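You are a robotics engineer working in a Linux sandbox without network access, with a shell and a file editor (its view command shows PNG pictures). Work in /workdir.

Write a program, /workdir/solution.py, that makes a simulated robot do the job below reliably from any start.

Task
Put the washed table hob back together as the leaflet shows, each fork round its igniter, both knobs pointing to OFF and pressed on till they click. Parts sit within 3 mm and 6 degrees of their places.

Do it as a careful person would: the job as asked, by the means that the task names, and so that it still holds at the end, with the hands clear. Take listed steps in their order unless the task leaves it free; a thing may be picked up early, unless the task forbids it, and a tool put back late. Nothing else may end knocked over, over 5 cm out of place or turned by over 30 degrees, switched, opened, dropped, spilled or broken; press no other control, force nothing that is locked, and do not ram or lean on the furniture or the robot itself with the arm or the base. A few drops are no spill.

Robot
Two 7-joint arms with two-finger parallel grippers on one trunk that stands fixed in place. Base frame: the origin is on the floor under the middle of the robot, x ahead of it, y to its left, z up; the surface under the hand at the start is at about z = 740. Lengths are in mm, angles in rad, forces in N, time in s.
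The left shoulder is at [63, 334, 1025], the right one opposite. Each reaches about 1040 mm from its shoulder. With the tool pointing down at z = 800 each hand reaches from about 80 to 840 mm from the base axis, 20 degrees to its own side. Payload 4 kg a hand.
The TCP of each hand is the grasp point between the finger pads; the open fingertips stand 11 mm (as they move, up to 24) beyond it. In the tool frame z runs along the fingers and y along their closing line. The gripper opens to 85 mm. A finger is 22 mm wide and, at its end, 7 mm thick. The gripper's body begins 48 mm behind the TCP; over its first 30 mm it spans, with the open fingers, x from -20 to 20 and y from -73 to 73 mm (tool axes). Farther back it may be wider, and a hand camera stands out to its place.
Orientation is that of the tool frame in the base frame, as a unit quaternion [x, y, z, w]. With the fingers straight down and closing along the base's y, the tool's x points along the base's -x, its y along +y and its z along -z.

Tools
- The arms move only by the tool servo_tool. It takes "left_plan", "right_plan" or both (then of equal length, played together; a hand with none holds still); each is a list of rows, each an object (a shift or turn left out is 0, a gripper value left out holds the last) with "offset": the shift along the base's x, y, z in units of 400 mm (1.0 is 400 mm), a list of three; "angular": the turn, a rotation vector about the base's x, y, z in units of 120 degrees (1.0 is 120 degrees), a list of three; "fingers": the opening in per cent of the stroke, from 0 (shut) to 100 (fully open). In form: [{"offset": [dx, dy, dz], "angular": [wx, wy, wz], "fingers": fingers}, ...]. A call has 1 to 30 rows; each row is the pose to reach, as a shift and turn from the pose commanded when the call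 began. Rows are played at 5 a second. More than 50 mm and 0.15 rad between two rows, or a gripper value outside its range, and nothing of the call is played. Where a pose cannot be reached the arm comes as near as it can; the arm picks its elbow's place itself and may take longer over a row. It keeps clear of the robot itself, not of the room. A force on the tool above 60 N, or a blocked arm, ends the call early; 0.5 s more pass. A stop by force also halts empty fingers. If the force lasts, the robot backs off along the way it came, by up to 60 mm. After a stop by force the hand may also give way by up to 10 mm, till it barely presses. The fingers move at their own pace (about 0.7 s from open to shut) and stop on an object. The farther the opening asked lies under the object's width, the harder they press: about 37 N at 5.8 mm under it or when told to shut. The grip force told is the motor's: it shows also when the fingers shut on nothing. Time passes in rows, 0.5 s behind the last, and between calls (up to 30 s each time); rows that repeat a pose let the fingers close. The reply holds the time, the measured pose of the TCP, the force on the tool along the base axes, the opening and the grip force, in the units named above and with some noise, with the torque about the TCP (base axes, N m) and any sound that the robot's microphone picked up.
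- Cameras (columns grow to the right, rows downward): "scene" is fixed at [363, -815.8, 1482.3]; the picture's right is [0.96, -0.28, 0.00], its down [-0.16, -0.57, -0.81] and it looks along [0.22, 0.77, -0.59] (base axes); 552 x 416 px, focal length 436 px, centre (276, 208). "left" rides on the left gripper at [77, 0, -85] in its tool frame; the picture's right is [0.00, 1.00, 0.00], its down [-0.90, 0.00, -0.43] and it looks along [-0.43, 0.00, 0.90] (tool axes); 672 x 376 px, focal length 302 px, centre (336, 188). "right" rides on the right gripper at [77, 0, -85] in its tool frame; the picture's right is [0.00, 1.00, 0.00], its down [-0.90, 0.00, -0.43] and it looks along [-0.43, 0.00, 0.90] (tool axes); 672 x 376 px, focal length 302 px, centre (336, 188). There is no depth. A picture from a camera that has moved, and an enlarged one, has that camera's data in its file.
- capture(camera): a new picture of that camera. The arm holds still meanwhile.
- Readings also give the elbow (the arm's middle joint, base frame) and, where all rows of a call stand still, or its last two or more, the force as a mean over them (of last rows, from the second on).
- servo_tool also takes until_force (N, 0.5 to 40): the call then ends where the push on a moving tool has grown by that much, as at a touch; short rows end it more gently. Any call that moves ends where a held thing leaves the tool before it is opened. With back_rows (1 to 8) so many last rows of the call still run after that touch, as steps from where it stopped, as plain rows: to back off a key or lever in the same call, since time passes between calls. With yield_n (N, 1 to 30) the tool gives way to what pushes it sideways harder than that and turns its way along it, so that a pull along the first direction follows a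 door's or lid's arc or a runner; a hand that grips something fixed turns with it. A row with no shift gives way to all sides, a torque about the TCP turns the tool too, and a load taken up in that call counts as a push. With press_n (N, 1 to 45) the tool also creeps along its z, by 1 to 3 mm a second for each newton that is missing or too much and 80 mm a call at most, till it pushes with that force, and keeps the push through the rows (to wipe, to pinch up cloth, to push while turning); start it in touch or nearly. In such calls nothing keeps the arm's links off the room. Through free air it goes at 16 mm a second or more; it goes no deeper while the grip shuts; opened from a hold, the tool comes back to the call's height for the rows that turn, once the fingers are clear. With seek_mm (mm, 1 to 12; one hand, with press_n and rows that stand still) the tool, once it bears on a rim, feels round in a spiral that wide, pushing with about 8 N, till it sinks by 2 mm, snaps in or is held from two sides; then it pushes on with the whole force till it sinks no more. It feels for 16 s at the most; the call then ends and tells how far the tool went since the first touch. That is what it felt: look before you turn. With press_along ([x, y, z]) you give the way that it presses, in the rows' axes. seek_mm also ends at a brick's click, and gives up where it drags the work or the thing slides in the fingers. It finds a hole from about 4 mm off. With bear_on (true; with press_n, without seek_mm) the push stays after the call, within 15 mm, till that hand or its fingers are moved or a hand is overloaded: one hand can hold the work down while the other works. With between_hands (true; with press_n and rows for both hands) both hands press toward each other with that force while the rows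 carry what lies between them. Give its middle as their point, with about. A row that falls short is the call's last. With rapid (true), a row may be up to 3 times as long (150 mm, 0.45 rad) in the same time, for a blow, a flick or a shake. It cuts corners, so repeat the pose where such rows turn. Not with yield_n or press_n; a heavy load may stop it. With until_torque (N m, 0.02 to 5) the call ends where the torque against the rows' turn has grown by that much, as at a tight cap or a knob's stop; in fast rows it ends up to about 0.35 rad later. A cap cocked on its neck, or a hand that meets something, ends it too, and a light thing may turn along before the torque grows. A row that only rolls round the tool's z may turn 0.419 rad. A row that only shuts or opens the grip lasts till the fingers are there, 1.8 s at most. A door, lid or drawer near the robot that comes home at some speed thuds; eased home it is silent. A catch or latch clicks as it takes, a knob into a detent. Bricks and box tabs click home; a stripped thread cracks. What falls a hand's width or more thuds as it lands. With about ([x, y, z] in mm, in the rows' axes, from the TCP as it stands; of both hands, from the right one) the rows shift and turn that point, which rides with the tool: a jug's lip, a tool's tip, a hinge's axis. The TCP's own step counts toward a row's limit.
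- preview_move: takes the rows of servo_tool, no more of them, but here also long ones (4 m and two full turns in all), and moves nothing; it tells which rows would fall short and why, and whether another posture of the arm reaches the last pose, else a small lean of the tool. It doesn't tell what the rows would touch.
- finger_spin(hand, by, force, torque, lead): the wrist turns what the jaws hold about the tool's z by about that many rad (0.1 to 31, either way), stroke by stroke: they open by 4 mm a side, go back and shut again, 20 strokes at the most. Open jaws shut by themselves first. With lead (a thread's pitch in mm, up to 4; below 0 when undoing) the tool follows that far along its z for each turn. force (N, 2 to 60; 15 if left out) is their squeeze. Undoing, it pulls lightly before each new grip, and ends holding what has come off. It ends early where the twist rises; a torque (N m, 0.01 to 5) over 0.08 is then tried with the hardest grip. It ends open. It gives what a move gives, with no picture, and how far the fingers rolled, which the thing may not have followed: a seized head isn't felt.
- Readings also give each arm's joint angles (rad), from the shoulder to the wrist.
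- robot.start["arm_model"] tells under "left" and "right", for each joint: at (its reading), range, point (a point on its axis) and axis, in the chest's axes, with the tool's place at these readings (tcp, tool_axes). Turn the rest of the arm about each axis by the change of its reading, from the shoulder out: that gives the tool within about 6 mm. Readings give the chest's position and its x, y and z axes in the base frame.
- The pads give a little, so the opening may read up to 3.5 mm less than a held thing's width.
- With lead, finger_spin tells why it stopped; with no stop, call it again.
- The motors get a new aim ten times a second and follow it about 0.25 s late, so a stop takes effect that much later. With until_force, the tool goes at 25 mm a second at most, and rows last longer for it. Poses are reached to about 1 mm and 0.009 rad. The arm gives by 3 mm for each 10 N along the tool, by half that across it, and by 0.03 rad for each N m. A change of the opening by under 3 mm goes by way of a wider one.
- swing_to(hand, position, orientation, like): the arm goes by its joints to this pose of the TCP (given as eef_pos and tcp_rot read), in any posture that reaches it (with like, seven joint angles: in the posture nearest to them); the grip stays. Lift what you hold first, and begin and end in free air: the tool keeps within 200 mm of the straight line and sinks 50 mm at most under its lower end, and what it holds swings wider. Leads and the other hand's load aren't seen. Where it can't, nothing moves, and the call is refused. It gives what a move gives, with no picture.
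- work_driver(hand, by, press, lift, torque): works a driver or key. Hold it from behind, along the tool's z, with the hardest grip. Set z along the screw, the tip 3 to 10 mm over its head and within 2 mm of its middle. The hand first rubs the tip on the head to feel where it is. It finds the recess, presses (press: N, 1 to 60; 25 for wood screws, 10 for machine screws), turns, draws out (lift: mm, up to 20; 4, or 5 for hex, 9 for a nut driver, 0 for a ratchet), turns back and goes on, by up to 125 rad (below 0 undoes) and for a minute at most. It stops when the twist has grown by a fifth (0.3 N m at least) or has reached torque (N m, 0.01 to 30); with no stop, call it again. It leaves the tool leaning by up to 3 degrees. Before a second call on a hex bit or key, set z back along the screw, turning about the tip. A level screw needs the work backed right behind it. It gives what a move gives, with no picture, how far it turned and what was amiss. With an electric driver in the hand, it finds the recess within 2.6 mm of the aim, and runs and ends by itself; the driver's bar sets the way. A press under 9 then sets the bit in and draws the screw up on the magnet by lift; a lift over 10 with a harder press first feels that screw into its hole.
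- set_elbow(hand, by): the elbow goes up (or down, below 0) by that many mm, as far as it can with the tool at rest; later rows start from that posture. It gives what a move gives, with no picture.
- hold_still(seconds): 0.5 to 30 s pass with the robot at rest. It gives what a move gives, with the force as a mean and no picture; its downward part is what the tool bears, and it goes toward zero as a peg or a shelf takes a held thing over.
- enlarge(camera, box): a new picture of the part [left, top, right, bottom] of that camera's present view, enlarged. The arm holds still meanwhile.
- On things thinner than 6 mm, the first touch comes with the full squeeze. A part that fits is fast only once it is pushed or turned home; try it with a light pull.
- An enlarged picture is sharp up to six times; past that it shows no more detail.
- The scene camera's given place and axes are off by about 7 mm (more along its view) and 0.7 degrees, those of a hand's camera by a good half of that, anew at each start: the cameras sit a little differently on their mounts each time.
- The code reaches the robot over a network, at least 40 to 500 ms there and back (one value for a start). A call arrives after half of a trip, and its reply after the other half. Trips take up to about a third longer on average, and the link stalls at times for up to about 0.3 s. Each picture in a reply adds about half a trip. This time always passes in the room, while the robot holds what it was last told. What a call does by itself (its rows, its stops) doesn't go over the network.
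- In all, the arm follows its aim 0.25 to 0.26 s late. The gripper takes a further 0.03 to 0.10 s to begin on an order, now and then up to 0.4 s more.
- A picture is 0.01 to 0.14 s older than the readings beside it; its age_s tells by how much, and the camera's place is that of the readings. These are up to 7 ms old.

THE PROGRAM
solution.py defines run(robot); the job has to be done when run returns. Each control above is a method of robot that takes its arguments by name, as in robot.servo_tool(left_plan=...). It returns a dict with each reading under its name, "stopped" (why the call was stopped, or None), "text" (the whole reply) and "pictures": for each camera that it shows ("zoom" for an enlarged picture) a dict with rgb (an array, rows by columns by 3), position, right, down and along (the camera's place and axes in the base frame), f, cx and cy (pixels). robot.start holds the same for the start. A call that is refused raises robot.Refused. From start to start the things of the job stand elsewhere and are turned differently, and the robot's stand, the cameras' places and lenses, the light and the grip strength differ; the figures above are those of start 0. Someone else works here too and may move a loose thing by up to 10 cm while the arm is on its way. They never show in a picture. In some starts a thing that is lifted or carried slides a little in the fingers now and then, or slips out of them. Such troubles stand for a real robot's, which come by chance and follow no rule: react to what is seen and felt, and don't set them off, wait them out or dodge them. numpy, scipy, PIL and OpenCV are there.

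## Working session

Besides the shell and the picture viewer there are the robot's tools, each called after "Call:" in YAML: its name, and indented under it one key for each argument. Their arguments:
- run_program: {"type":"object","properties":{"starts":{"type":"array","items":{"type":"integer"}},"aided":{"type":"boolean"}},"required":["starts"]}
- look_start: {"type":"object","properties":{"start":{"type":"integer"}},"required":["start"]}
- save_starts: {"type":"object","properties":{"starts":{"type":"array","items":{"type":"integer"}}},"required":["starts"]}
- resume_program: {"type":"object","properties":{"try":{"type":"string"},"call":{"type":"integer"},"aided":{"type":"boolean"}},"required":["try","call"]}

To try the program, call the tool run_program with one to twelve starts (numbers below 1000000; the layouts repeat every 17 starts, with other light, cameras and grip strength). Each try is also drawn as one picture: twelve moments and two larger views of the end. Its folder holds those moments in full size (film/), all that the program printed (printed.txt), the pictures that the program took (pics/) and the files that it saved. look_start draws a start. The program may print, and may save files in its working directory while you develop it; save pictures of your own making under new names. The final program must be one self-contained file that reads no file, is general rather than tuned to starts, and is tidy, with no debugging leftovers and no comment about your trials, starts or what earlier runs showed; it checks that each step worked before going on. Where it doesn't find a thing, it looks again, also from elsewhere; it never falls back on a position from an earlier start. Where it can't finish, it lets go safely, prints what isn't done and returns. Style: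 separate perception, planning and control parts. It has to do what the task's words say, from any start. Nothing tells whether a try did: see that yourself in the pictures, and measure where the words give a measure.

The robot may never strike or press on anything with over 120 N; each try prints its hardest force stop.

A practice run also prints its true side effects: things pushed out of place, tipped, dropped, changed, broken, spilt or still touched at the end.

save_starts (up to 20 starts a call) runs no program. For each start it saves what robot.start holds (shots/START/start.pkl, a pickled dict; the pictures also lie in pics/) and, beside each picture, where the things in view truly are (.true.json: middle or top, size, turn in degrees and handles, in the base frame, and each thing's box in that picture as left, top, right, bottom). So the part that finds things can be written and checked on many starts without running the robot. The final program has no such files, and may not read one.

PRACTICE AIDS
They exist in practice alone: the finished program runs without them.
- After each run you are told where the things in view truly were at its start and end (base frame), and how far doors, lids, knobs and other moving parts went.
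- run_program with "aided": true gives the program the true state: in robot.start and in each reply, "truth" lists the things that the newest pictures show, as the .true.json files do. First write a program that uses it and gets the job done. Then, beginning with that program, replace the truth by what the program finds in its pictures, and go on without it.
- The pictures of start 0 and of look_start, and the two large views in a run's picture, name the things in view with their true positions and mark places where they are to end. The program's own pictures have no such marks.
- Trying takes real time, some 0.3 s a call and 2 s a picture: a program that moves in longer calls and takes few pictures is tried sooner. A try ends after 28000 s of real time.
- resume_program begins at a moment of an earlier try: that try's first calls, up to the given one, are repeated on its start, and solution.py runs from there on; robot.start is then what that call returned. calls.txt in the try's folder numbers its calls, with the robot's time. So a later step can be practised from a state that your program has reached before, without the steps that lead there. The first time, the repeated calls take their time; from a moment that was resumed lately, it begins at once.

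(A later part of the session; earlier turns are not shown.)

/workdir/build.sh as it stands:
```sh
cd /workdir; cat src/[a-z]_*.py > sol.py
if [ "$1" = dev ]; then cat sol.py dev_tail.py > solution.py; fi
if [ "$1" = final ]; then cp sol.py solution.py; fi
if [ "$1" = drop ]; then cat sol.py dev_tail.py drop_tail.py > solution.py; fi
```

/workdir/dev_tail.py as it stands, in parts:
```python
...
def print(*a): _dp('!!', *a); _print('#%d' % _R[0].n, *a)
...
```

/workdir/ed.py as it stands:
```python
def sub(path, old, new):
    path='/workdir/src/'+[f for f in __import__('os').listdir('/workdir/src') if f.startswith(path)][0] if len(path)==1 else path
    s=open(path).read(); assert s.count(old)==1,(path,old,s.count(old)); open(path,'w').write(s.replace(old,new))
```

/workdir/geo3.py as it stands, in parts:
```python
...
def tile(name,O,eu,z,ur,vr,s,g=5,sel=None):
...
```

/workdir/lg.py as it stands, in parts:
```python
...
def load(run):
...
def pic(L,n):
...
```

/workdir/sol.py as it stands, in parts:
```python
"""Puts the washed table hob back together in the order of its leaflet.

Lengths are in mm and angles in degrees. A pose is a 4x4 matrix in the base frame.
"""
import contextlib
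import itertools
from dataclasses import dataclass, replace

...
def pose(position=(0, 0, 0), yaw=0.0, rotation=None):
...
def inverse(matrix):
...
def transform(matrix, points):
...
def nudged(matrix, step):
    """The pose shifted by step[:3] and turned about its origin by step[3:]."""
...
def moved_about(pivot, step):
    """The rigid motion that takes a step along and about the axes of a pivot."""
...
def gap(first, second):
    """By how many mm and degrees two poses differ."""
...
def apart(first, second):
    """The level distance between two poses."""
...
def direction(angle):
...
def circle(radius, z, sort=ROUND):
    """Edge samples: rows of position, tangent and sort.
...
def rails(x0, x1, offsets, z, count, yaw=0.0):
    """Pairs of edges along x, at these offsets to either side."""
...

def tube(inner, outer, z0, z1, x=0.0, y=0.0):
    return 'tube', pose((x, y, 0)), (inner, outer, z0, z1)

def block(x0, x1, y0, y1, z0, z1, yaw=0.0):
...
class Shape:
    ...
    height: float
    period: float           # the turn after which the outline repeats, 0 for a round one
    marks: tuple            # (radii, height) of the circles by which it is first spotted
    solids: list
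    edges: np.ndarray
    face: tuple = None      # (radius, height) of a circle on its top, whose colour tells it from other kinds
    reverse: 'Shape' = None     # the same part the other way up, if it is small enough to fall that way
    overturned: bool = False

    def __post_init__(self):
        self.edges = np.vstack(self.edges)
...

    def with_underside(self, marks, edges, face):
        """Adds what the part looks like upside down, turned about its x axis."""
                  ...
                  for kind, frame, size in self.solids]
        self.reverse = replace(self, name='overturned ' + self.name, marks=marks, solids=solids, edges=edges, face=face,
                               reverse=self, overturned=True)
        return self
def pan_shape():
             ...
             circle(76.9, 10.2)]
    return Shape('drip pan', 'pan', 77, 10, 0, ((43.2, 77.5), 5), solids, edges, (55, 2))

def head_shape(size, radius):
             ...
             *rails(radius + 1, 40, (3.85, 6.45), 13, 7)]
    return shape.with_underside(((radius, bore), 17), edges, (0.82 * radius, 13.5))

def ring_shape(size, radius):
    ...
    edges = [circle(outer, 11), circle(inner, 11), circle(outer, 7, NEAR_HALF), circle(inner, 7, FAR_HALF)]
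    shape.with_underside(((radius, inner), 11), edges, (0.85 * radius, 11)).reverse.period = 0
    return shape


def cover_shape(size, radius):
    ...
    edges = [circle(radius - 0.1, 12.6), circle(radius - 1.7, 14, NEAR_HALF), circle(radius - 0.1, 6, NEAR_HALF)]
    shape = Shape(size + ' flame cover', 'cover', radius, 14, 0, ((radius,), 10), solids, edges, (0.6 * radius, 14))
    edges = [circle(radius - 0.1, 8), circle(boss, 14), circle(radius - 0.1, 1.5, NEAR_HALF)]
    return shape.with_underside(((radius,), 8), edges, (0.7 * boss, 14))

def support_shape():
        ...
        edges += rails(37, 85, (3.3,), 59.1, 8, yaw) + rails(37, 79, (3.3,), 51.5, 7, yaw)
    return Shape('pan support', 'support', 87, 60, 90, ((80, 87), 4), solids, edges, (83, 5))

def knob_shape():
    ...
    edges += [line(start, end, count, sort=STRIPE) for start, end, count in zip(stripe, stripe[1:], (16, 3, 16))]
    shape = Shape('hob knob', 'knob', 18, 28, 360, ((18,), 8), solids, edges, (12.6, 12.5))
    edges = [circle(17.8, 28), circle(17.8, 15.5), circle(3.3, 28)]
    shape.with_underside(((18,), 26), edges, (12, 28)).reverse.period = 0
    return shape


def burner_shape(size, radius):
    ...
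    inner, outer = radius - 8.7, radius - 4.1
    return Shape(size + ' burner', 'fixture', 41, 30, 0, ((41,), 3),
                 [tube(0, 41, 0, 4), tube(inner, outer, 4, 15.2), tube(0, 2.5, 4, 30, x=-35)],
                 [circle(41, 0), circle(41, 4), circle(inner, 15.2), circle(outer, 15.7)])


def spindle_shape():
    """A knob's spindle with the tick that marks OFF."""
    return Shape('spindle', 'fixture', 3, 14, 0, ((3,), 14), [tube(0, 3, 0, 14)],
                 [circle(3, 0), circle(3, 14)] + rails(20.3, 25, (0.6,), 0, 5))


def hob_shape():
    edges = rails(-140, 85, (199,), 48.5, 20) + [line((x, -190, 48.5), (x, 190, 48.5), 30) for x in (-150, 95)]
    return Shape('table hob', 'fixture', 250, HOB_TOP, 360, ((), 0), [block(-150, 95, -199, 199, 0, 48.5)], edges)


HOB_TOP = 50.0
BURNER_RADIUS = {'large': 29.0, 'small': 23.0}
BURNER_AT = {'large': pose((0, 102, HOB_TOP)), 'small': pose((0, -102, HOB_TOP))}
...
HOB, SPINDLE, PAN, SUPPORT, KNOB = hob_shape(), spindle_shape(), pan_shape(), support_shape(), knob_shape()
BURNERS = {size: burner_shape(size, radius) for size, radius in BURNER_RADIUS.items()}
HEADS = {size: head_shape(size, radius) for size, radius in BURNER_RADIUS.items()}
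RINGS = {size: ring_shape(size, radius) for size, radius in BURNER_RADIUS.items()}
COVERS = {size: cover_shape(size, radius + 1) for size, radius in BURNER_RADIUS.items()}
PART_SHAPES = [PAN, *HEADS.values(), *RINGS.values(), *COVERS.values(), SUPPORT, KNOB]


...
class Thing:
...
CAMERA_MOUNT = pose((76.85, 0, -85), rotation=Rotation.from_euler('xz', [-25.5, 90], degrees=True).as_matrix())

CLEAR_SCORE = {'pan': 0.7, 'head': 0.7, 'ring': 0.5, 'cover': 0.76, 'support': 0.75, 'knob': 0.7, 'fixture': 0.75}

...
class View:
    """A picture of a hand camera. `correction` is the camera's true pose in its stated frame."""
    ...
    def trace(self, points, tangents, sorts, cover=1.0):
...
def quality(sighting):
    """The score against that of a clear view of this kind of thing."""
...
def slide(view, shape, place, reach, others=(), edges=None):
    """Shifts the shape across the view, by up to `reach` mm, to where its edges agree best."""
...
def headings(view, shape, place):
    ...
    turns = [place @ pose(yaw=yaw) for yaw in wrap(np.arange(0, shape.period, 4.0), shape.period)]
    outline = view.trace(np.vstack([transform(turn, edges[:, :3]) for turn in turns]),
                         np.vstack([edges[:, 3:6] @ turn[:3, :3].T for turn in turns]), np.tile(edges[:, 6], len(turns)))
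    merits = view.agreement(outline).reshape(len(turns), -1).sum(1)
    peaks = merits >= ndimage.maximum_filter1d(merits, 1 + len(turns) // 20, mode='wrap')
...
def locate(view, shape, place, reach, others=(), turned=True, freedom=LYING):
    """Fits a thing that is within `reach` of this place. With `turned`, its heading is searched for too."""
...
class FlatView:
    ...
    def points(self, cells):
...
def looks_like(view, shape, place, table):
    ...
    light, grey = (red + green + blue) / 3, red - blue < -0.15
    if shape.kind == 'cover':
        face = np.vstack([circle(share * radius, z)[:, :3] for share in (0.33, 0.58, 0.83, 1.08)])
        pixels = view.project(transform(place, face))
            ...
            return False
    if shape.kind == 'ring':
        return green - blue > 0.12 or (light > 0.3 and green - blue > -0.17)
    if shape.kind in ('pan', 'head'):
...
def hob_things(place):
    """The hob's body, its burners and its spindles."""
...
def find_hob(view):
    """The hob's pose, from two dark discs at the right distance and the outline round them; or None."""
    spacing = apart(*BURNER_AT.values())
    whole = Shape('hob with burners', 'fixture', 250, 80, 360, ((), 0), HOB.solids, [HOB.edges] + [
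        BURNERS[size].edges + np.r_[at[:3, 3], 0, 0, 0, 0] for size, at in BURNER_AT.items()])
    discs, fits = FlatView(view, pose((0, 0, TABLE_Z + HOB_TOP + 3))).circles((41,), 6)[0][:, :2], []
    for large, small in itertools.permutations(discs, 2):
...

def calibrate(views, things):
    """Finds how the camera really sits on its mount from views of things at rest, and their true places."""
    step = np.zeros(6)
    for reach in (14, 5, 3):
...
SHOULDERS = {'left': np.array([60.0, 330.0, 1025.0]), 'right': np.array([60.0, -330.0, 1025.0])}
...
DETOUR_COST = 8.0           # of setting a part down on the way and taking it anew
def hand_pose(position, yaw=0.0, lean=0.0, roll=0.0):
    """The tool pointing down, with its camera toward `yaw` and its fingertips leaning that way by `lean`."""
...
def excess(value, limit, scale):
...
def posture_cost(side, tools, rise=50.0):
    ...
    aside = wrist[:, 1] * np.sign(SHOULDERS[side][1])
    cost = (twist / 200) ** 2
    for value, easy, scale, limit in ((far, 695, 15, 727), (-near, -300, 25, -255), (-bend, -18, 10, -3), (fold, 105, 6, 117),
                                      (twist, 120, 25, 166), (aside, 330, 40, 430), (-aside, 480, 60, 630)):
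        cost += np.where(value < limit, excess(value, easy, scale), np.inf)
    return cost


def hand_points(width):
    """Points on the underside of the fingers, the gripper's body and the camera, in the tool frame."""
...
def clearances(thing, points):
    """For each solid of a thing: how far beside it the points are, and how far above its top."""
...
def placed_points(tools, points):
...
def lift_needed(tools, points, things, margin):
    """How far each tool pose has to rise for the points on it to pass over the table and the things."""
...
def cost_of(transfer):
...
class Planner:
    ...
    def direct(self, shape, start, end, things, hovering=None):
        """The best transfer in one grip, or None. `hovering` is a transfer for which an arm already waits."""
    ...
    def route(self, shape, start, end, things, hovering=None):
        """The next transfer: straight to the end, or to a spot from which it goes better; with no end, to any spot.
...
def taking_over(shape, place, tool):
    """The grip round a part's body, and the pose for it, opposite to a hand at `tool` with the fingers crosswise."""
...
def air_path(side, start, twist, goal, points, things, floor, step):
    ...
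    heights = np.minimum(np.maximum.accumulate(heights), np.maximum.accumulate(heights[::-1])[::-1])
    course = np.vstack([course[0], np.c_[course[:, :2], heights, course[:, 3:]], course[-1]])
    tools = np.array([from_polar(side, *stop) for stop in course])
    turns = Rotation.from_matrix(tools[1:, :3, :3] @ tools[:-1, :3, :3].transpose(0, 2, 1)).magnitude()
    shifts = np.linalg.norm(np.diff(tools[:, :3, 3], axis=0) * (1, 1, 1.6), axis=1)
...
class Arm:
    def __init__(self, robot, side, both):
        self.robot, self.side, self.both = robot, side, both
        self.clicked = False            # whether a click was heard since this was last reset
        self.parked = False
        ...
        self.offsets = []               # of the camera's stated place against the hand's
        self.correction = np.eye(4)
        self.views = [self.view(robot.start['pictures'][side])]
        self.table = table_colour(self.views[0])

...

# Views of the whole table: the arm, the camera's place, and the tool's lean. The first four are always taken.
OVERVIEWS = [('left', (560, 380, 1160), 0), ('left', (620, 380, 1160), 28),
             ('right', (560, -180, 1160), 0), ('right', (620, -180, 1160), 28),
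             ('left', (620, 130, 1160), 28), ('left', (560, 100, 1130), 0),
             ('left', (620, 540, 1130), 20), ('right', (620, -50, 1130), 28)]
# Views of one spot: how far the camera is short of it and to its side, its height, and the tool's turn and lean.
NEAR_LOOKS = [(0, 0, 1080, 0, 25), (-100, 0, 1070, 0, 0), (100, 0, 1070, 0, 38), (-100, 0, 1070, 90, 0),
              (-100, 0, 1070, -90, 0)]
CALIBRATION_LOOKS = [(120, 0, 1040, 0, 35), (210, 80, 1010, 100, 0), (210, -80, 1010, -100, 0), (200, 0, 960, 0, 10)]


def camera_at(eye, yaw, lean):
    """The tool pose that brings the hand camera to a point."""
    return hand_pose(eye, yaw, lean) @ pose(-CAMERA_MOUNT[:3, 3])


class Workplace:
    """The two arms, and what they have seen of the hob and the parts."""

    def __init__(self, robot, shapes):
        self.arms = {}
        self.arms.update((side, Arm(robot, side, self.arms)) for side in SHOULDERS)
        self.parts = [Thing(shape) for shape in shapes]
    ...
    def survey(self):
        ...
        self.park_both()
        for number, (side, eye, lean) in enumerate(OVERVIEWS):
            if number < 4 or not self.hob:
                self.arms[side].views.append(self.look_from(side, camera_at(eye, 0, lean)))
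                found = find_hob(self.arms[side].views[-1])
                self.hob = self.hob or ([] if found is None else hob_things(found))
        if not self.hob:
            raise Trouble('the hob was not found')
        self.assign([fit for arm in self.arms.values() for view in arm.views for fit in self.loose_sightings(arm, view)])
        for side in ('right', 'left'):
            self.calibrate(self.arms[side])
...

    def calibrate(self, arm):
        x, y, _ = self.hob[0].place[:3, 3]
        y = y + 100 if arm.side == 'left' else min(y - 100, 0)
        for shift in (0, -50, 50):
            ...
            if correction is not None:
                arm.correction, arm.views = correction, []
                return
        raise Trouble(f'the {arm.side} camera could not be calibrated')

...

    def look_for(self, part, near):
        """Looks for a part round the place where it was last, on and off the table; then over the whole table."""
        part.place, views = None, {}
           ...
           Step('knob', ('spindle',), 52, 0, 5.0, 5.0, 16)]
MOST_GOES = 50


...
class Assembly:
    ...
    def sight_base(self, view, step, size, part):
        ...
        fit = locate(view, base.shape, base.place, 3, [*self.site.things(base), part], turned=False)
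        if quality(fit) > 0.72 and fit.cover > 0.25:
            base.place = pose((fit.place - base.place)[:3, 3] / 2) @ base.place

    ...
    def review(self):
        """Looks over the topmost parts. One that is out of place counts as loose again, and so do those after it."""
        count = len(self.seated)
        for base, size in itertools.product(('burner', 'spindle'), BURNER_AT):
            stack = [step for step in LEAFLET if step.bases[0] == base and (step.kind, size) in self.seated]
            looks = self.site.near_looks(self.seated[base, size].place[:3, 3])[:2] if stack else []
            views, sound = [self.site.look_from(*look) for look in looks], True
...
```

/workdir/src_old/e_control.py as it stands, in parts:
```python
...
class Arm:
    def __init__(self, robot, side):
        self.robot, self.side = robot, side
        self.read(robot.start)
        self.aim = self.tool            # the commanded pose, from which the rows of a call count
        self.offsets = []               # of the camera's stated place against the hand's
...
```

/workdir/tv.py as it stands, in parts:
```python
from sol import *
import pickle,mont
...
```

```bash
cd /workdir && python - <<'E'
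from ed import sub
sub('c', '''def calibrate(views, things):
''', '''def likeliest_shift(views, things, shifts):
    """Of several motions of a group of things, the one that agrees with the views. The first has a head start."""
    def support(shift):
        moved = [Thing(thing.shape, shift @ thing.place) for thing in things]
        fits = [locate(view, thing.shape, thing.place, 2, [other for other in moved if other is not thing], False)
                for view in views for thing in moved]
        return sum(fit.score * fit.cover for fit in fits) * (1.1 if shift is shifts[0] else 1)

    return max(shifts, key=support)


def calibrate(views, things):
''')
sub('f', '''                arm.correction, arm.views = correction, []
                return
''', '''                hob = self.hob[0].place
                half_turn = moved_about(hob, np.r_[0, 0, 0, 0, 0, 180])
                self.hob = hob_things(likeliest_shift(arm.views, self.hob[1:3], [np.eye(4), half_turn]) @ hob)
                arm.correction, arm.views = correction, []
                return
''')
sub('f', '''    def look_for(self, part, near):
''', '''    def follow_hob(self):
        """Looks whether the hob still stands where it did. If it was moved, so was all that is seated on it."""
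        hob, fixed = self.hob[0].place, [thing for thing in self.things() if thing.fixed]
        views = [self.look_from(*look) for look in self.near_looks(hob[:3, 3])[:3]]
        shifts = [found @ inverse(hob) for found in map(find_hob, views)
                  if found is not None and np.any(gap(found, hob) > (2.5, 1))]
        if shifts:
            shift = likeliest_shift(views, fixed, [np.eye(4), *shifts])
            for thing in fixed:
                thing.place = shift @ thing.place

    def look_for(self, part, near):
''')
sub('f', '''        if quality(fit) > 0.72 and fit.cover > 0.25:
''', '''        if quality(fit) < 0.45 and fit.cover > 0.4:
            raise Trouble(f'the {base.shape.name} is not where it was')
        if quality(fit) > 0.72 and fit.cover > 0.25:
''')
sub('f', '''        count = len(self.seated)
''', '''        count = len(self.seated)
        if self.shaken:
            self.site.follow_hob()
''')
E
sh build.sh; cat > t41.py <<'E'
from lg import *
from tv import SH
import time,sol
np.set_printoptions(suppress=True,precision=2,linewidth=200)
def support(views,things,shift):
    moved = [Thing(thing.shape, shift @ thing.place) for thing in things]
    fits = [locate(view, thing.shape, thing.place, 2, [other for other in moved if other is not thing], False) for view in views for thing in moved]
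    return sum(fit.score * fit.cover for fit in fits)
for d in sorted(glob.glob('runs/031*')):
    L=load(d[5:]); F=fits(L); hob=[p for f in F for n,p in f[10] if n=='table hob'][-1]
    E=[e for e in L if e[0]=='view']; corr={e[2]:e[5] for e in E}; out=[]
    for lo in (4,8):
        V=[View(pic(L,e[1]),e[3],e[4],corr[e[2]]) for e in E[lo:lo+4]]; T=hob_things(hob)[1:3]
        out.append('%.2f'%(support(V,T,np.eye(4))/support(V,T,moved_about(hob,np.r_[0,0,0,0,0,180]))))
    T=[Thing(SH[n],p) for n,p in F[-1][10]]; V=[v for v,t in list(views(L,0,9999).values())[-8:]]
    for v in V:
        f=find_hob(v)
        if f is not None and np.any(gap(f,hob)>(2.5,1)):
            t0=time.time(); out.append('false %s: %.2f (%.0fs)'%(gap(f,hob),support([v],T,np.eye(4))/support([v],T,f@inverse(hob)),time.time()-t0))
    out.append('shift 5: %.2f  60: %.2f'%tuple(support(V[:2],T,np.eye(4))/support(V[:2],T,pose((k*.6,k*.8,0))) for k in (5,60)))
    print(d[5:],*out)
E
python t41.py
```

```text
031_start51 1.34 1.37 shift 5: 1.14  60: 7.02
031_start52 1.26 1.39 shift 5: 1.06  60: 6.58
031_start53 1.33 1.38 shift 5: 1.08  60: 7.56
031_start54 1.35 1.39 false [26.91  1.77]: 3.95 (1s) shift 5: 1.09  60: 7.05
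031_start55 1.33 1.37 shift 5: 1.07  60: 6.29
031_start56 1.30 1.38 shift 5: 1.07  60: 7.33
031_start57 1.32 1.34 false [5.48 2.92]: 1.58 (1s) false [29.7   1.86]: 4.22 (1s) shift 5: 1.03  60: 7.02
031_start58 1.43 1.38 shift 5: 1.09  60: 6.57
031_start59 1.44 1.41 shift 5: 1.06  60: 7.91
031_start60 1.28 1.41 shift 5: 1.09  60: 7.07
031_start61 1.37 1.39 false [4.64 2.44]: 1.33 (1s) shift 5: 1.09  60: 6.72
031_start62 1.38 1.36 false [195.58 177.51]: 3.63 (1s) shift 5: 1.10  60: 7.42
```

```bash
cd /workdir && awk 'length > 120 {print FILENAME": "FNR": "$0}' src/*.py
```

```text
src/b_models.py: 82:     shape = Shape(size + ' burner head', 'head', radius, 23, 360, ((radius, bore), 20), solids, edges, (0.82 * radius, 19))
src/b_models.py: 94:     shape = Shape(size + ' flame ring', 'ring', radius, 11, 360 / teeth, ((radius, inner), 4), solids, edges, (0.85 * radius, 9))
src/c_perception.py: 132:         return self.trace(points[keep], edges[keep, 3:6] @ place[:3, :3].T, sorts[keep], keep.sum() / max(facing.sum(), 1))
src/c_perception.py: 219:                          np.vstack([edges[:, 3:6] @ turn[:3, :3].T for turn in turns]), np.tile(edges[:, 6], len(turns)))
src/c_perception.py: 343:         places.sort(key=lambda place: -sum(slide(each, round_part, place, 2 if each is view else 6)[0] for each in views))
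src/d_planning.py: 49:     for value, easy, scale, limit in ((far, 695, 15, 727), (-near, -300, 25, -255), (-bend, -18, 10, -3), (fold, 105, 6, 117),
src/d_planning.py: 88:             room = np.min([np.hypot(beside, np.maximum(above, 0)).min(1) for beside, above in clearances(thing, points)], axis=0)
src/d_planning.py: 258:             rest = DETOUR_COST + (apart(start, spot) / 150 if end is None else cost_of(self.direct(shape, spot, end, things)))
src/d_planning.py: 293:     return hand_pose(SHOULDERS[side] * (1, 1, 0) + distance * direction(azimuth) + (0, 0, z), azimuth + twist, lean, roll)
src/d_planning.py: 301:     lift = np.maximum(lift_needed(tools, points, things, 12), floor - placed_points(tools, points)[..., 2].min(1) - excess(-from_ends, -40, 4))
src/e_control.py: 152:         lift = lift_needed(np.array([goal, hover]), np.vstack([self.load, hand_points(self.arm.width)]), self.things, 12)
src/e_control.py: 200:         grip, goal = taking_over(reverse, self.place @ nudged(np.eye(4), np.r_[0, 0, reverse.height, 180, 0, 0]), giver.tool)
src/f_job.py: 88:         self.assign([fit for arm in self.arms.values() for view in arm.views for fit in self.loose_sightings(arm, view)])
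src/f_job.py: 101:                 arm.views.append(self.look_from(arm.side, camera_at((x - back, y + shift + aside, z), yaw + turn, lean)))
src/f_job.py: 137:         for number, (side, tool) in enumerate(looks + [(side, camera_at(eye, 0, lean)) for side, eye, lean in OVERVIEWS]):
src/f_job.py: 355:         """Follows the leaflet. Parts that have come to lie askew or overturned are first set right, from the top down."""
```

```bash
cd /workdir && cp sol.py sol_before_tidy.py && python - <<'E'
from ed import sub
# ---- head
sub('a', '''"""Puts the washed table hob back together in the order of its leaflet.

Lengths are in mm and angles in degrees. A pose is a 4x4 matrix in the base frame.
"""''', '''"""Puts the washed table hob back together in the order of its leaflet.

The hand cameras find the hob and the parts by fitting edge models to their pictures. Each part is looked at again
before it is gripped, while it is held and once it is seated; one that slipped, was moved or fell over is sought anew.

Lengths are in mm and angles in degrees. A pose is a 4x4 matrix in the base frame.
"""''')
# ---- models
sub('b', '''    period: float           # the turn after which the outline repeats, 0 for a round one
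    marks: tuple            # (radii, height) of the circles by which it is first spotted
    solids: list
    edges: np.ndarray
    face: tuple = None      # (radius, height) of a circle on its top, whose colour tells it from other kinds
    reverse: 'Shape' = None     # the same part the other way up, if it is small enough to fall that way
''', '''    solids: list
    edges: np.ndarray
    period: float = 0       # the turn after which the outline repeats, 0 for a round one
    marks: tuple = None     # (radii, height) of the circles by which it is first spotted
    face: tuple = None      # (radius, height) of a circle on its top, whose colour tells it from other kinds
    reverse: 'Shape' = None  # the same part the other way up, if it is small enough to fall that way
''')
sub('b', '''    def with_underside(self, marks, edges, face):''', '''    def with_underside(self, edges, period=0, **looks):''')
sub('b', '''        self.reverse = replace(self, name='overturned ' + self.name, marks=marks, solids=solids, edges=edges, face=face,
                               reverse=self, overturned=True)''', '''        self.reverse = replace(self, name='overturned ' + self.name, solids=solids, edges=edges, period=period,
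                               reverse=self, overturned=True, **looks)''')
sub('b', "Shape('drip pan', 'pan', 77, 10, 0, ((43.2, 77.5), 5), solids, edges, (55, 2))", "Shape('drip pan', 'pan', 77, 10, solids, edges, marks=((43.2, 77.5), 5), face=(55, 2))")
sub('b', "Shape(size + ' burner head', 'head', radius, 23, 360, ((radius, bore), 20), solids, edges, (0.82 * radius, 19))", """Shape(size + ' burner head', 'head', radius, 23, solids, edges,
                  period=360, marks=((radius, bore), 20), face=(0.82 * radius, 19))""")
sub('b', "shape.with_underside(((radius, bore), 17), edges, (0.82 * radius, 13.5))", "shape.with_underside(edges, period=360, marks=((radius, bore), 17), face=(0.82 * radius, 13.5))")
sub('b', "Shape(size + ' flame ring', 'ring', radius, 11, 360 / teeth, ((radius, inner), 4), solids, edges, (0.85 * radius, 9))", """Shape(size + ' flame ring', 'ring', radius, 11, solids, edges,
                  period=360 / teeth, marks=((radius, inner), 4), face=(0.85 * radius, 9))""")
sub('b', """    shape.with_underside(((radius, inner), 11), edges, (0.85 * radius, 11)).reverse.period = 0
    return shape
""", """    return shape.with_underside(edges, marks=((radius, inner), 11), face=(0.85 * radius, 11))
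""")
sub('b', "Shape(size + ' flame cover', 'cover', radius, 14, 0, ((radius,), 10), solids, edges, (0.6 * radius, 14))", """Shape(size + ' flame cover', 'cover', radius, 14, solids, edges,
                  marks=((radius,), 10), face=(0.6 * radius, 14))""")
sub('b', "shape.with_underside(((radius,), 8), edges, (0.7 * boss, 14))", "shape.with_underside(edges, marks=((radius,), 8), face=(0.7 * boss, 14))")
sub('b', "Shape('pan support', 'support', 87, 60, 90, ((80, 87), 4), solids, edges, (83, 5))", "Shape('pan support', 'support', 87, 60, solids, edges, period=90, marks=((80, 87), 4), face=(83, 5))")
sub('b', "Shape('hob knob', 'knob', 18, 28, 360, ((18,), 8), solids, edges, (12.6, 12.5))", "Shape('hob knob', 'knob', 18, 28, solids, edges, period=360, marks=((18,), 8), face=(12.6, 12.5))")
sub('b', """    shape.with_underside(((18,), 26), edges, (12, 28)).reverse.period = 0
    return shape
""", """    return shape.with_underside(edges, marks=((18,), 26), face=(12, 28))
""")
sub('b', """    return Shape(size + ' burner', 'fixture', 41, 30, 0, ((41,), 3),
                 [tube(0, 41, 0, 4), tube(inner, outer, 4, 15.2), tube(0, 2.5, 4, 30, x=-35)],
                 [circle(41, 0), circle(41, 4), circle(inner, 15.2), circle(outer, 15.7)])
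""", """    solids = [tube(0, 41, 0, 4), tube(inner, outer, 4, 15.2), tube(0, 2.5, 4, 30, x=-35)]
    edges = [circle(41, 0), circle(41, 4), circle(inner, 15.2), circle(outer, 15.7)]
    return Shape(size + ' burner', 'fixture', 41, 30, solids, edges)
""")
sub('b', """    return Shape('spindle', 'fixture', 3, 14, 0, ((3,), 14), [tube(0, 3, 0, 14)],
                 [circle(3, 0), circle(3, 14)] + rails(20.3, 25, (0.6,), 0, 5))
""", """    edges = [circle(3, 0), circle(3, 14), *rails(20.3, 25, (0.6,), 0, 5)]
    return Shape('spindle', 'fixture', 3, 14, [tube(0, 3, 0, 14)], edges)
""")
sub('b', "Shape('table hob', 'fixture', 250, HOB_TOP, 360, ((), 0), [block(-150, 95, -199, 199, 0, 48.5)], edges)", "Shape('table hob', 'fixture', 250, HOB_TOP, [block(-150, 95, -199, 199, 0, 48.5)], edges, period=360)")
sub('b', "def tube(inner, outer, z0, z1, x=0.0, y=0.0):\n    return 'tube', pose((x, y, 0)), (inner, outer, z0, z1)", "def tube(inner, outer, z0, z1, x=0.0):\n    return 'tube', pose((x, 0, 0)), (inner, outer, z0, z1)")
sub('b', "PART_SHAPES = [PAN, *HEADS.values(), *RINGS.values(), *COVERS.values(), SUPPORT, KNOB]\n", "")
sub('b', "HOB_TOP = 50.0\n", "HOB_TOP = 50.0              # above the table\n")
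# ---- perception
sub('c', """        return self.trace(points[keep], edges[keep, 3:6] @ place[:3, :3].T, sorts[keep], keep.sum() / max(facing.sum(), 1))
""", """        cover = keep.sum() / max(facing.sum(), 1)
        return self.trace(points[keep], edges[keep, 3:6] @ place[:3, :3].T, sorts[keep], cover)
""")
sub('c', """    outline = view.trace(np.vstack([transform(turn, edges[:, :3]) for turn in turns]),
                         np.vstack([edges[:, 3:6] @ turn[:3, :3].T for turn in turns]), np.tile(edges[:, 6], len(turns)))
""", """    points = np.vstack([transform(turn, edges[:, :3]) for turn in turns])
    tangents = np.vstack([edges[:, 3:6] @ turn[:3, :3].T for turn in turns])
    outline = view.trace(points, tangents, np.tile(edges[:, 6], len(turns)))
""")
sub('c', """        places.sort(key=lambda place: -sum(slide(each, round_part, place, 2 if each is view else 6)[0] for each in views))
""", """        reaches = {each: 2 if each is view else 6 for each in views}
        places.sort(key=lambda place: -sum(slide(each, round_part, place, reaches[each])[0] for each in views))
""")
sub('c', """    whole = Shape('hob with burners', 'fixture', 250, 80, 360, ((), 0), HOB.solids, [HOB.edges] + [
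        BURNERS[size].edges + np.r_[at[:3, 3], 0, 0, 0, 0] for size, at in BURNER_AT.items()])
""", """    burner_edges = [BURNERS[size].edges + np.r_[at[:3, 3], 0, 0, 0, 0] for size, at in BURNER_AT.items()]
    whole = replace(HOB, edges=[HOB.edges, *burner_edges])
""")
sub('c', "CLEAR_SCORE = {", "# The share of a thing's outline that a clear picture confirms.\nCLEAR_SCORE = {")
sub('c', """        fits = [locate(view, thing.shape, thing.place, 2, [other for other in moved if other is not thing], False)
                for view in views for thing in moved]
""", """        fits = [locate(view, thing.shape, thing.place, 2, set(moved) - {thing}, turned=False)
                for view in views for thing in moved]
""")
sub('c', '''    """Finds how the camera really sits on its mount from views of things at rest, and their true places."""
''', '''    """Finds how the camera really sits on its mount, or None, from views of things at rest; and their true places.

    The things begin with those of `hob_things`.
    """
''')
sub('c', """    if shape.kind == 'cover':
        face =""", """    if shape.kind == 'cover':       # its top is plain, unlike the other dark things
        face =""")
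sub('c', """    if shape.kind == 'ring':
        return green""", """    if shape.kind == 'ring':        # brass, or its glare
        return green""")
# ---- planning
sub('d', """    cost = (twist / 200) ** 2
    for value, easy, scale, limit in ((far, 695, 15, 727), (-near, -300, 25, -255), (-bend, -18, 10, -3), (fold, 105, 6, 117),
                                      (twist, 120, 25, 166), (aside, 330, 40, 430), (-aside, 480, 60, 630)):
        cost += np.where(value < limit, excess(value, easy, scale), np.inf)
    return cost
""", """    strains = [(far, 695, 15, 727), (-near, -300, 25, -255),        # the arm is stretched, or folded
               (-bend, -18, 10, -3), (fold, 105, 6, 117),           # the wrist is straight, or folded
               (twist, 120, 25, 166),                               # the hand is turned far round
               (aside, 330, 40, 430), (-aside, 480, 60, 630)]       # the arm points far outward, or across
    return (twist / 200) ** 2 + sum(np.where(value < limit, excess(value, easy, scale), np.inf)
                                    for value, easy, scale, limit in strains)
""")
sub('d', """            room = np.min([np.hypot(beside, np.maximum(above, 0)).min(1) for beside, above in clearances(thing, points)], axis=0)
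""", """            distances = [np.hypot(beside, np.maximum(above, 0)) for beside, above in clearances(thing, points)]
            room = np.min(distances, axis=(0, 2))
""")
sub('d', """            rest = DETOUR_COST + (apart(start, spot) / 150 if end is None else cost_of(self.direct(shape, spot, end, things)))
""", """            onward = apart(start, spot) / 150 if end is None else cost_of(self.direct(shape, spot, end, things))
            rest = DETOUR_COST + onward
""")
sub('d', """    return hand_pose(SHOULDERS[side] * (1, 1, 0) + distance * direction(azimuth) + (0, 0, z), azimuth + twist, lean, roll)
""", """    position = SHOULDERS[side] * (1, 1, 0) + distance * direction(azimuth) + (0, 0, z)
    return hand_pose(position, azimuth + twist, lean, roll)
""")
sub('d', """    lift = np.maximum(lift_needed(tools, points, things, 12), floor - placed_points(tools, points)[..., 2].min(1) - excess(-from_ends, -40, 4))
""", """    under_floor = floor - placed_points(tools, points)[..., 2].min(1)
    lift = np.maximum(lift_needed(tools, points, things, 12), under_floor - excess(-from_ends, -40, 4))
""")
sub('d', '''    course = np.vstack([course[0], np.c_[course[:, :2], heights, course[:, 3:]], course[-1]])
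    tools = np.array([from_polar(side, *stop) for stop in course])
''', '''    return paced(side, np.vstack([course[0], np.c_[course[:, :2], heights, course[:, 3:]], course[-1]]), step)


def paced(side, course, step):
    """Tool poses along a course in polar form, at most a row's shift and turn apart, and closer at the ends."""
    tools = np.array([from_polar(side, *stop) for stop in course])
''')
# ---- control
sub('e', """        lift = lift_needed(np.array([goal, hover]), np.vstack([self.load, hand_points(self.arm.width)]), self.things, 12)
""", """        points = np.vstack([self.load, hand_points(self.arm.width)])
        lift = lift_needed(np.array([goal, hover]), points, self.things, 12)
""")
sub('e', """        grip, goal = taking_over(reverse, self.place @ nudged(np.eye(4), np.r_[0, 0, reverse.height, 180, 0, 0]), giver.tool)
""", """        half_turn = nudged(np.eye(4), np.r_[0, 0, reverse.height, 180, 0, 0])
        grip, goal = taking_over(reverse, self.place @ half_turn, giver.tool)
""")
sub('e', """        self.robot, self.side, self.both = robot, side, both
""", """        self.robot, self.side = robot, side
        self.both = both                # the two arms by their sides
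""")
sub('e', """        self.correction = np.eye(4)
        self.views = [self.view(robot.start['pictures'][side])]
""", """        self.correction = np.eye(4)     # how the camera really sits on its mount
        self.views = [self.view(robot.start['pictures'][side])]     # kept till the camera is calibrated
""")
# ---- job
sub('f', '''# Views of the whole table: the arm, the camera's place, and the tool's lean. The first four are always taken.
OVERVIEWS = [('left', (560, 380, 1160), 0), ('left', (620, 380, 1160), 28),
             ('right', (560, -180, 1160), 0), ('right', (620, -180, 1160), 28),
             ('left', (620, 130, 1160), 28), ('left', (560, 100, 1130), 0),
             ('left', (620, 540, 1130), 20), ('right', (620, -50, 1130), 28)]
''', '''def camera_at(eye, yaw, lean):
    """The tool pose that brings the hand camera to a point."""
    return hand_pose(eye, yaw, lean) @ pose(-CAMERA_MOUNT[:3, 3])


# Arms and tool poses for views of the whole table. The first four are always taken.
OVERVIEWS = [('left', camera_at((560, 380, 1160), 0, 0)), ('left', camera_at((620, 380, 1160), 0, 28)),
             ('right', camera_at((560, -180, 1160), 0, 0)), ('right', camera_at((620, -180, 1160), 0, 28)),
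             ('left', camera_at((620, 130, 1160), 0, 28)), ('left', camera_at((560, 100, 1130), 0, 0)),
             ('left', camera_at((620, 540, 1130), 0, 20)), ('right', camera_at((620, -50, 1130), 0, 28))]
''')
sub('f', '''(200, 0, 960, 0, 10)]


def camera_at(eye, yaw, lean):
    """The tool pose that brings the hand camera to a point."""
    return hand_pose(eye, yaw, lean) @ pose(-CAMERA_MOUNT[:3, 3])
''', '''(200, 0, 960, 0, 10)]
''')
sub('f', """        for number, (side, eye, lean) in enumerate(OVERVIEWS):
            if number < 4 or not self.hob:
                self.arms[side].views.append(self.look_from(side, camera_at(eye, 0, lean)))
                found = find_hob(self.arms[side].views[-1])
                self.hob = self.hob or ([] if found is None else hob_things(found))
        if not self.hob:
            raise Trouble('the hob was not found')
        self.assign([fit for arm in self.arms.values() for view in arm.views for fit in self.loose_sightings(arm, view)])
""", """        for number, (side, tool) in enumerate(OVERVIEWS):
            if number < 4 or not self.hob:
                view = self.look_from(side, tool)
                self.arms[side].views.append(view)
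                found = None if self.hob else find_hob(view)
                if found is not None:
                    self.hob = hob_things(found)
        if not self.hob:
            raise Trouble('the hob was not found')
        self.assign([fit for arm in self.arms.values() for view in arm.views
                     for fit in self.loose_sightings(arm, view)])
""")
sub('f', """    def calibrate(self, arm):
        x, y, _""", """    def calibrate(self, arm):
        \"\"\"Calibrates an arm's camera on near views of the hob, and checks in them which way round the hob stands.\"\"\"
        x, y, _""")
sub('f', """                arm.views.append(self.look_from(arm.side, camera_at((x - back, y + shift + aside, z), yaw + turn, lean)))
""", """                tool = camera_at((x - back, y + shift + aside, z), yaw + turn, lean)
                arm.views.append(self.look_from(arm.side, tool))
""")
sub('f', "enumerate(looks + [(side, camera_at(eye, 0, lean)) for side, eye, lean in OVERVIEWS]):", "enumerate(looks + OVERVIEWS):")
sub('f', "Follows the leaflet. Parts that have come to lie askew or overturned are first set right, from the top down.", "Follows the leaflet. Parts that have come to lie askew or overturned are first set right, topmost first.")
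sub('f', "MOST_GOES = 50\n", "MOST_GOES = 50              # at parts and at reviews, before the job is given up\n")
E
sed -i "s/^from sol import \*$/from sol import *\nPART_SHAPES=[PAN,*HEADS.values(),*RINGS.values(),*COVERS.values(),SUPPORT,KNOB]/" tv.py lg.py
sh build.sh dev; awk 'length > 120 {print FILENAME": "FNR": "$0}' src/*.py; python unused.py
python - <<'E'
import sol, sol_before_tidy as o, numpy as np
for n in ('PAN','SUPPORT','KNOB','HOB','SPINDLE','HEADS','RINGS','COVERS','BURNERS'):
    A,B=getattr(sol,n),getattr(o,n)
    for a,b in (zip(A.values(),B.values()) if isinstance(A,dict) else [(A,B)]):
        for x,y in zip(a.sides,b.sides):
            assert (x.edges==y.edges).all() and x.period==y.period and x.face==y.face and (x.kind=='fixture' or x.marks==y.marks) and str(x.solids)==str(y.solids) and (x.radius,x.height,x.name)==(y.radius,y.height,y.name),x.name
res=[]
for m in (sol,o):
    H=m.hob_things(m.pose((700,100,740),3)); t,_=m.Planner().route(m.HEADS['small'],m.pose((450,-100,740),30),m.pose((705,0,797),183),H)
    res.append((t.cost,np.array(m.air_path(t.side,t.grasp,0,t.end@t.grip.holding,m.hand_points(50),H,812,36)).sum()))
print(res)
E
```

```text
['__post_init__', 'set', 'break', 'run']
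[(np.float64(1.7151420243090012), np.float64(32825.42887257744)), (np.float64(1.7151420243090012), np.float64(32825.42887257744))]
```

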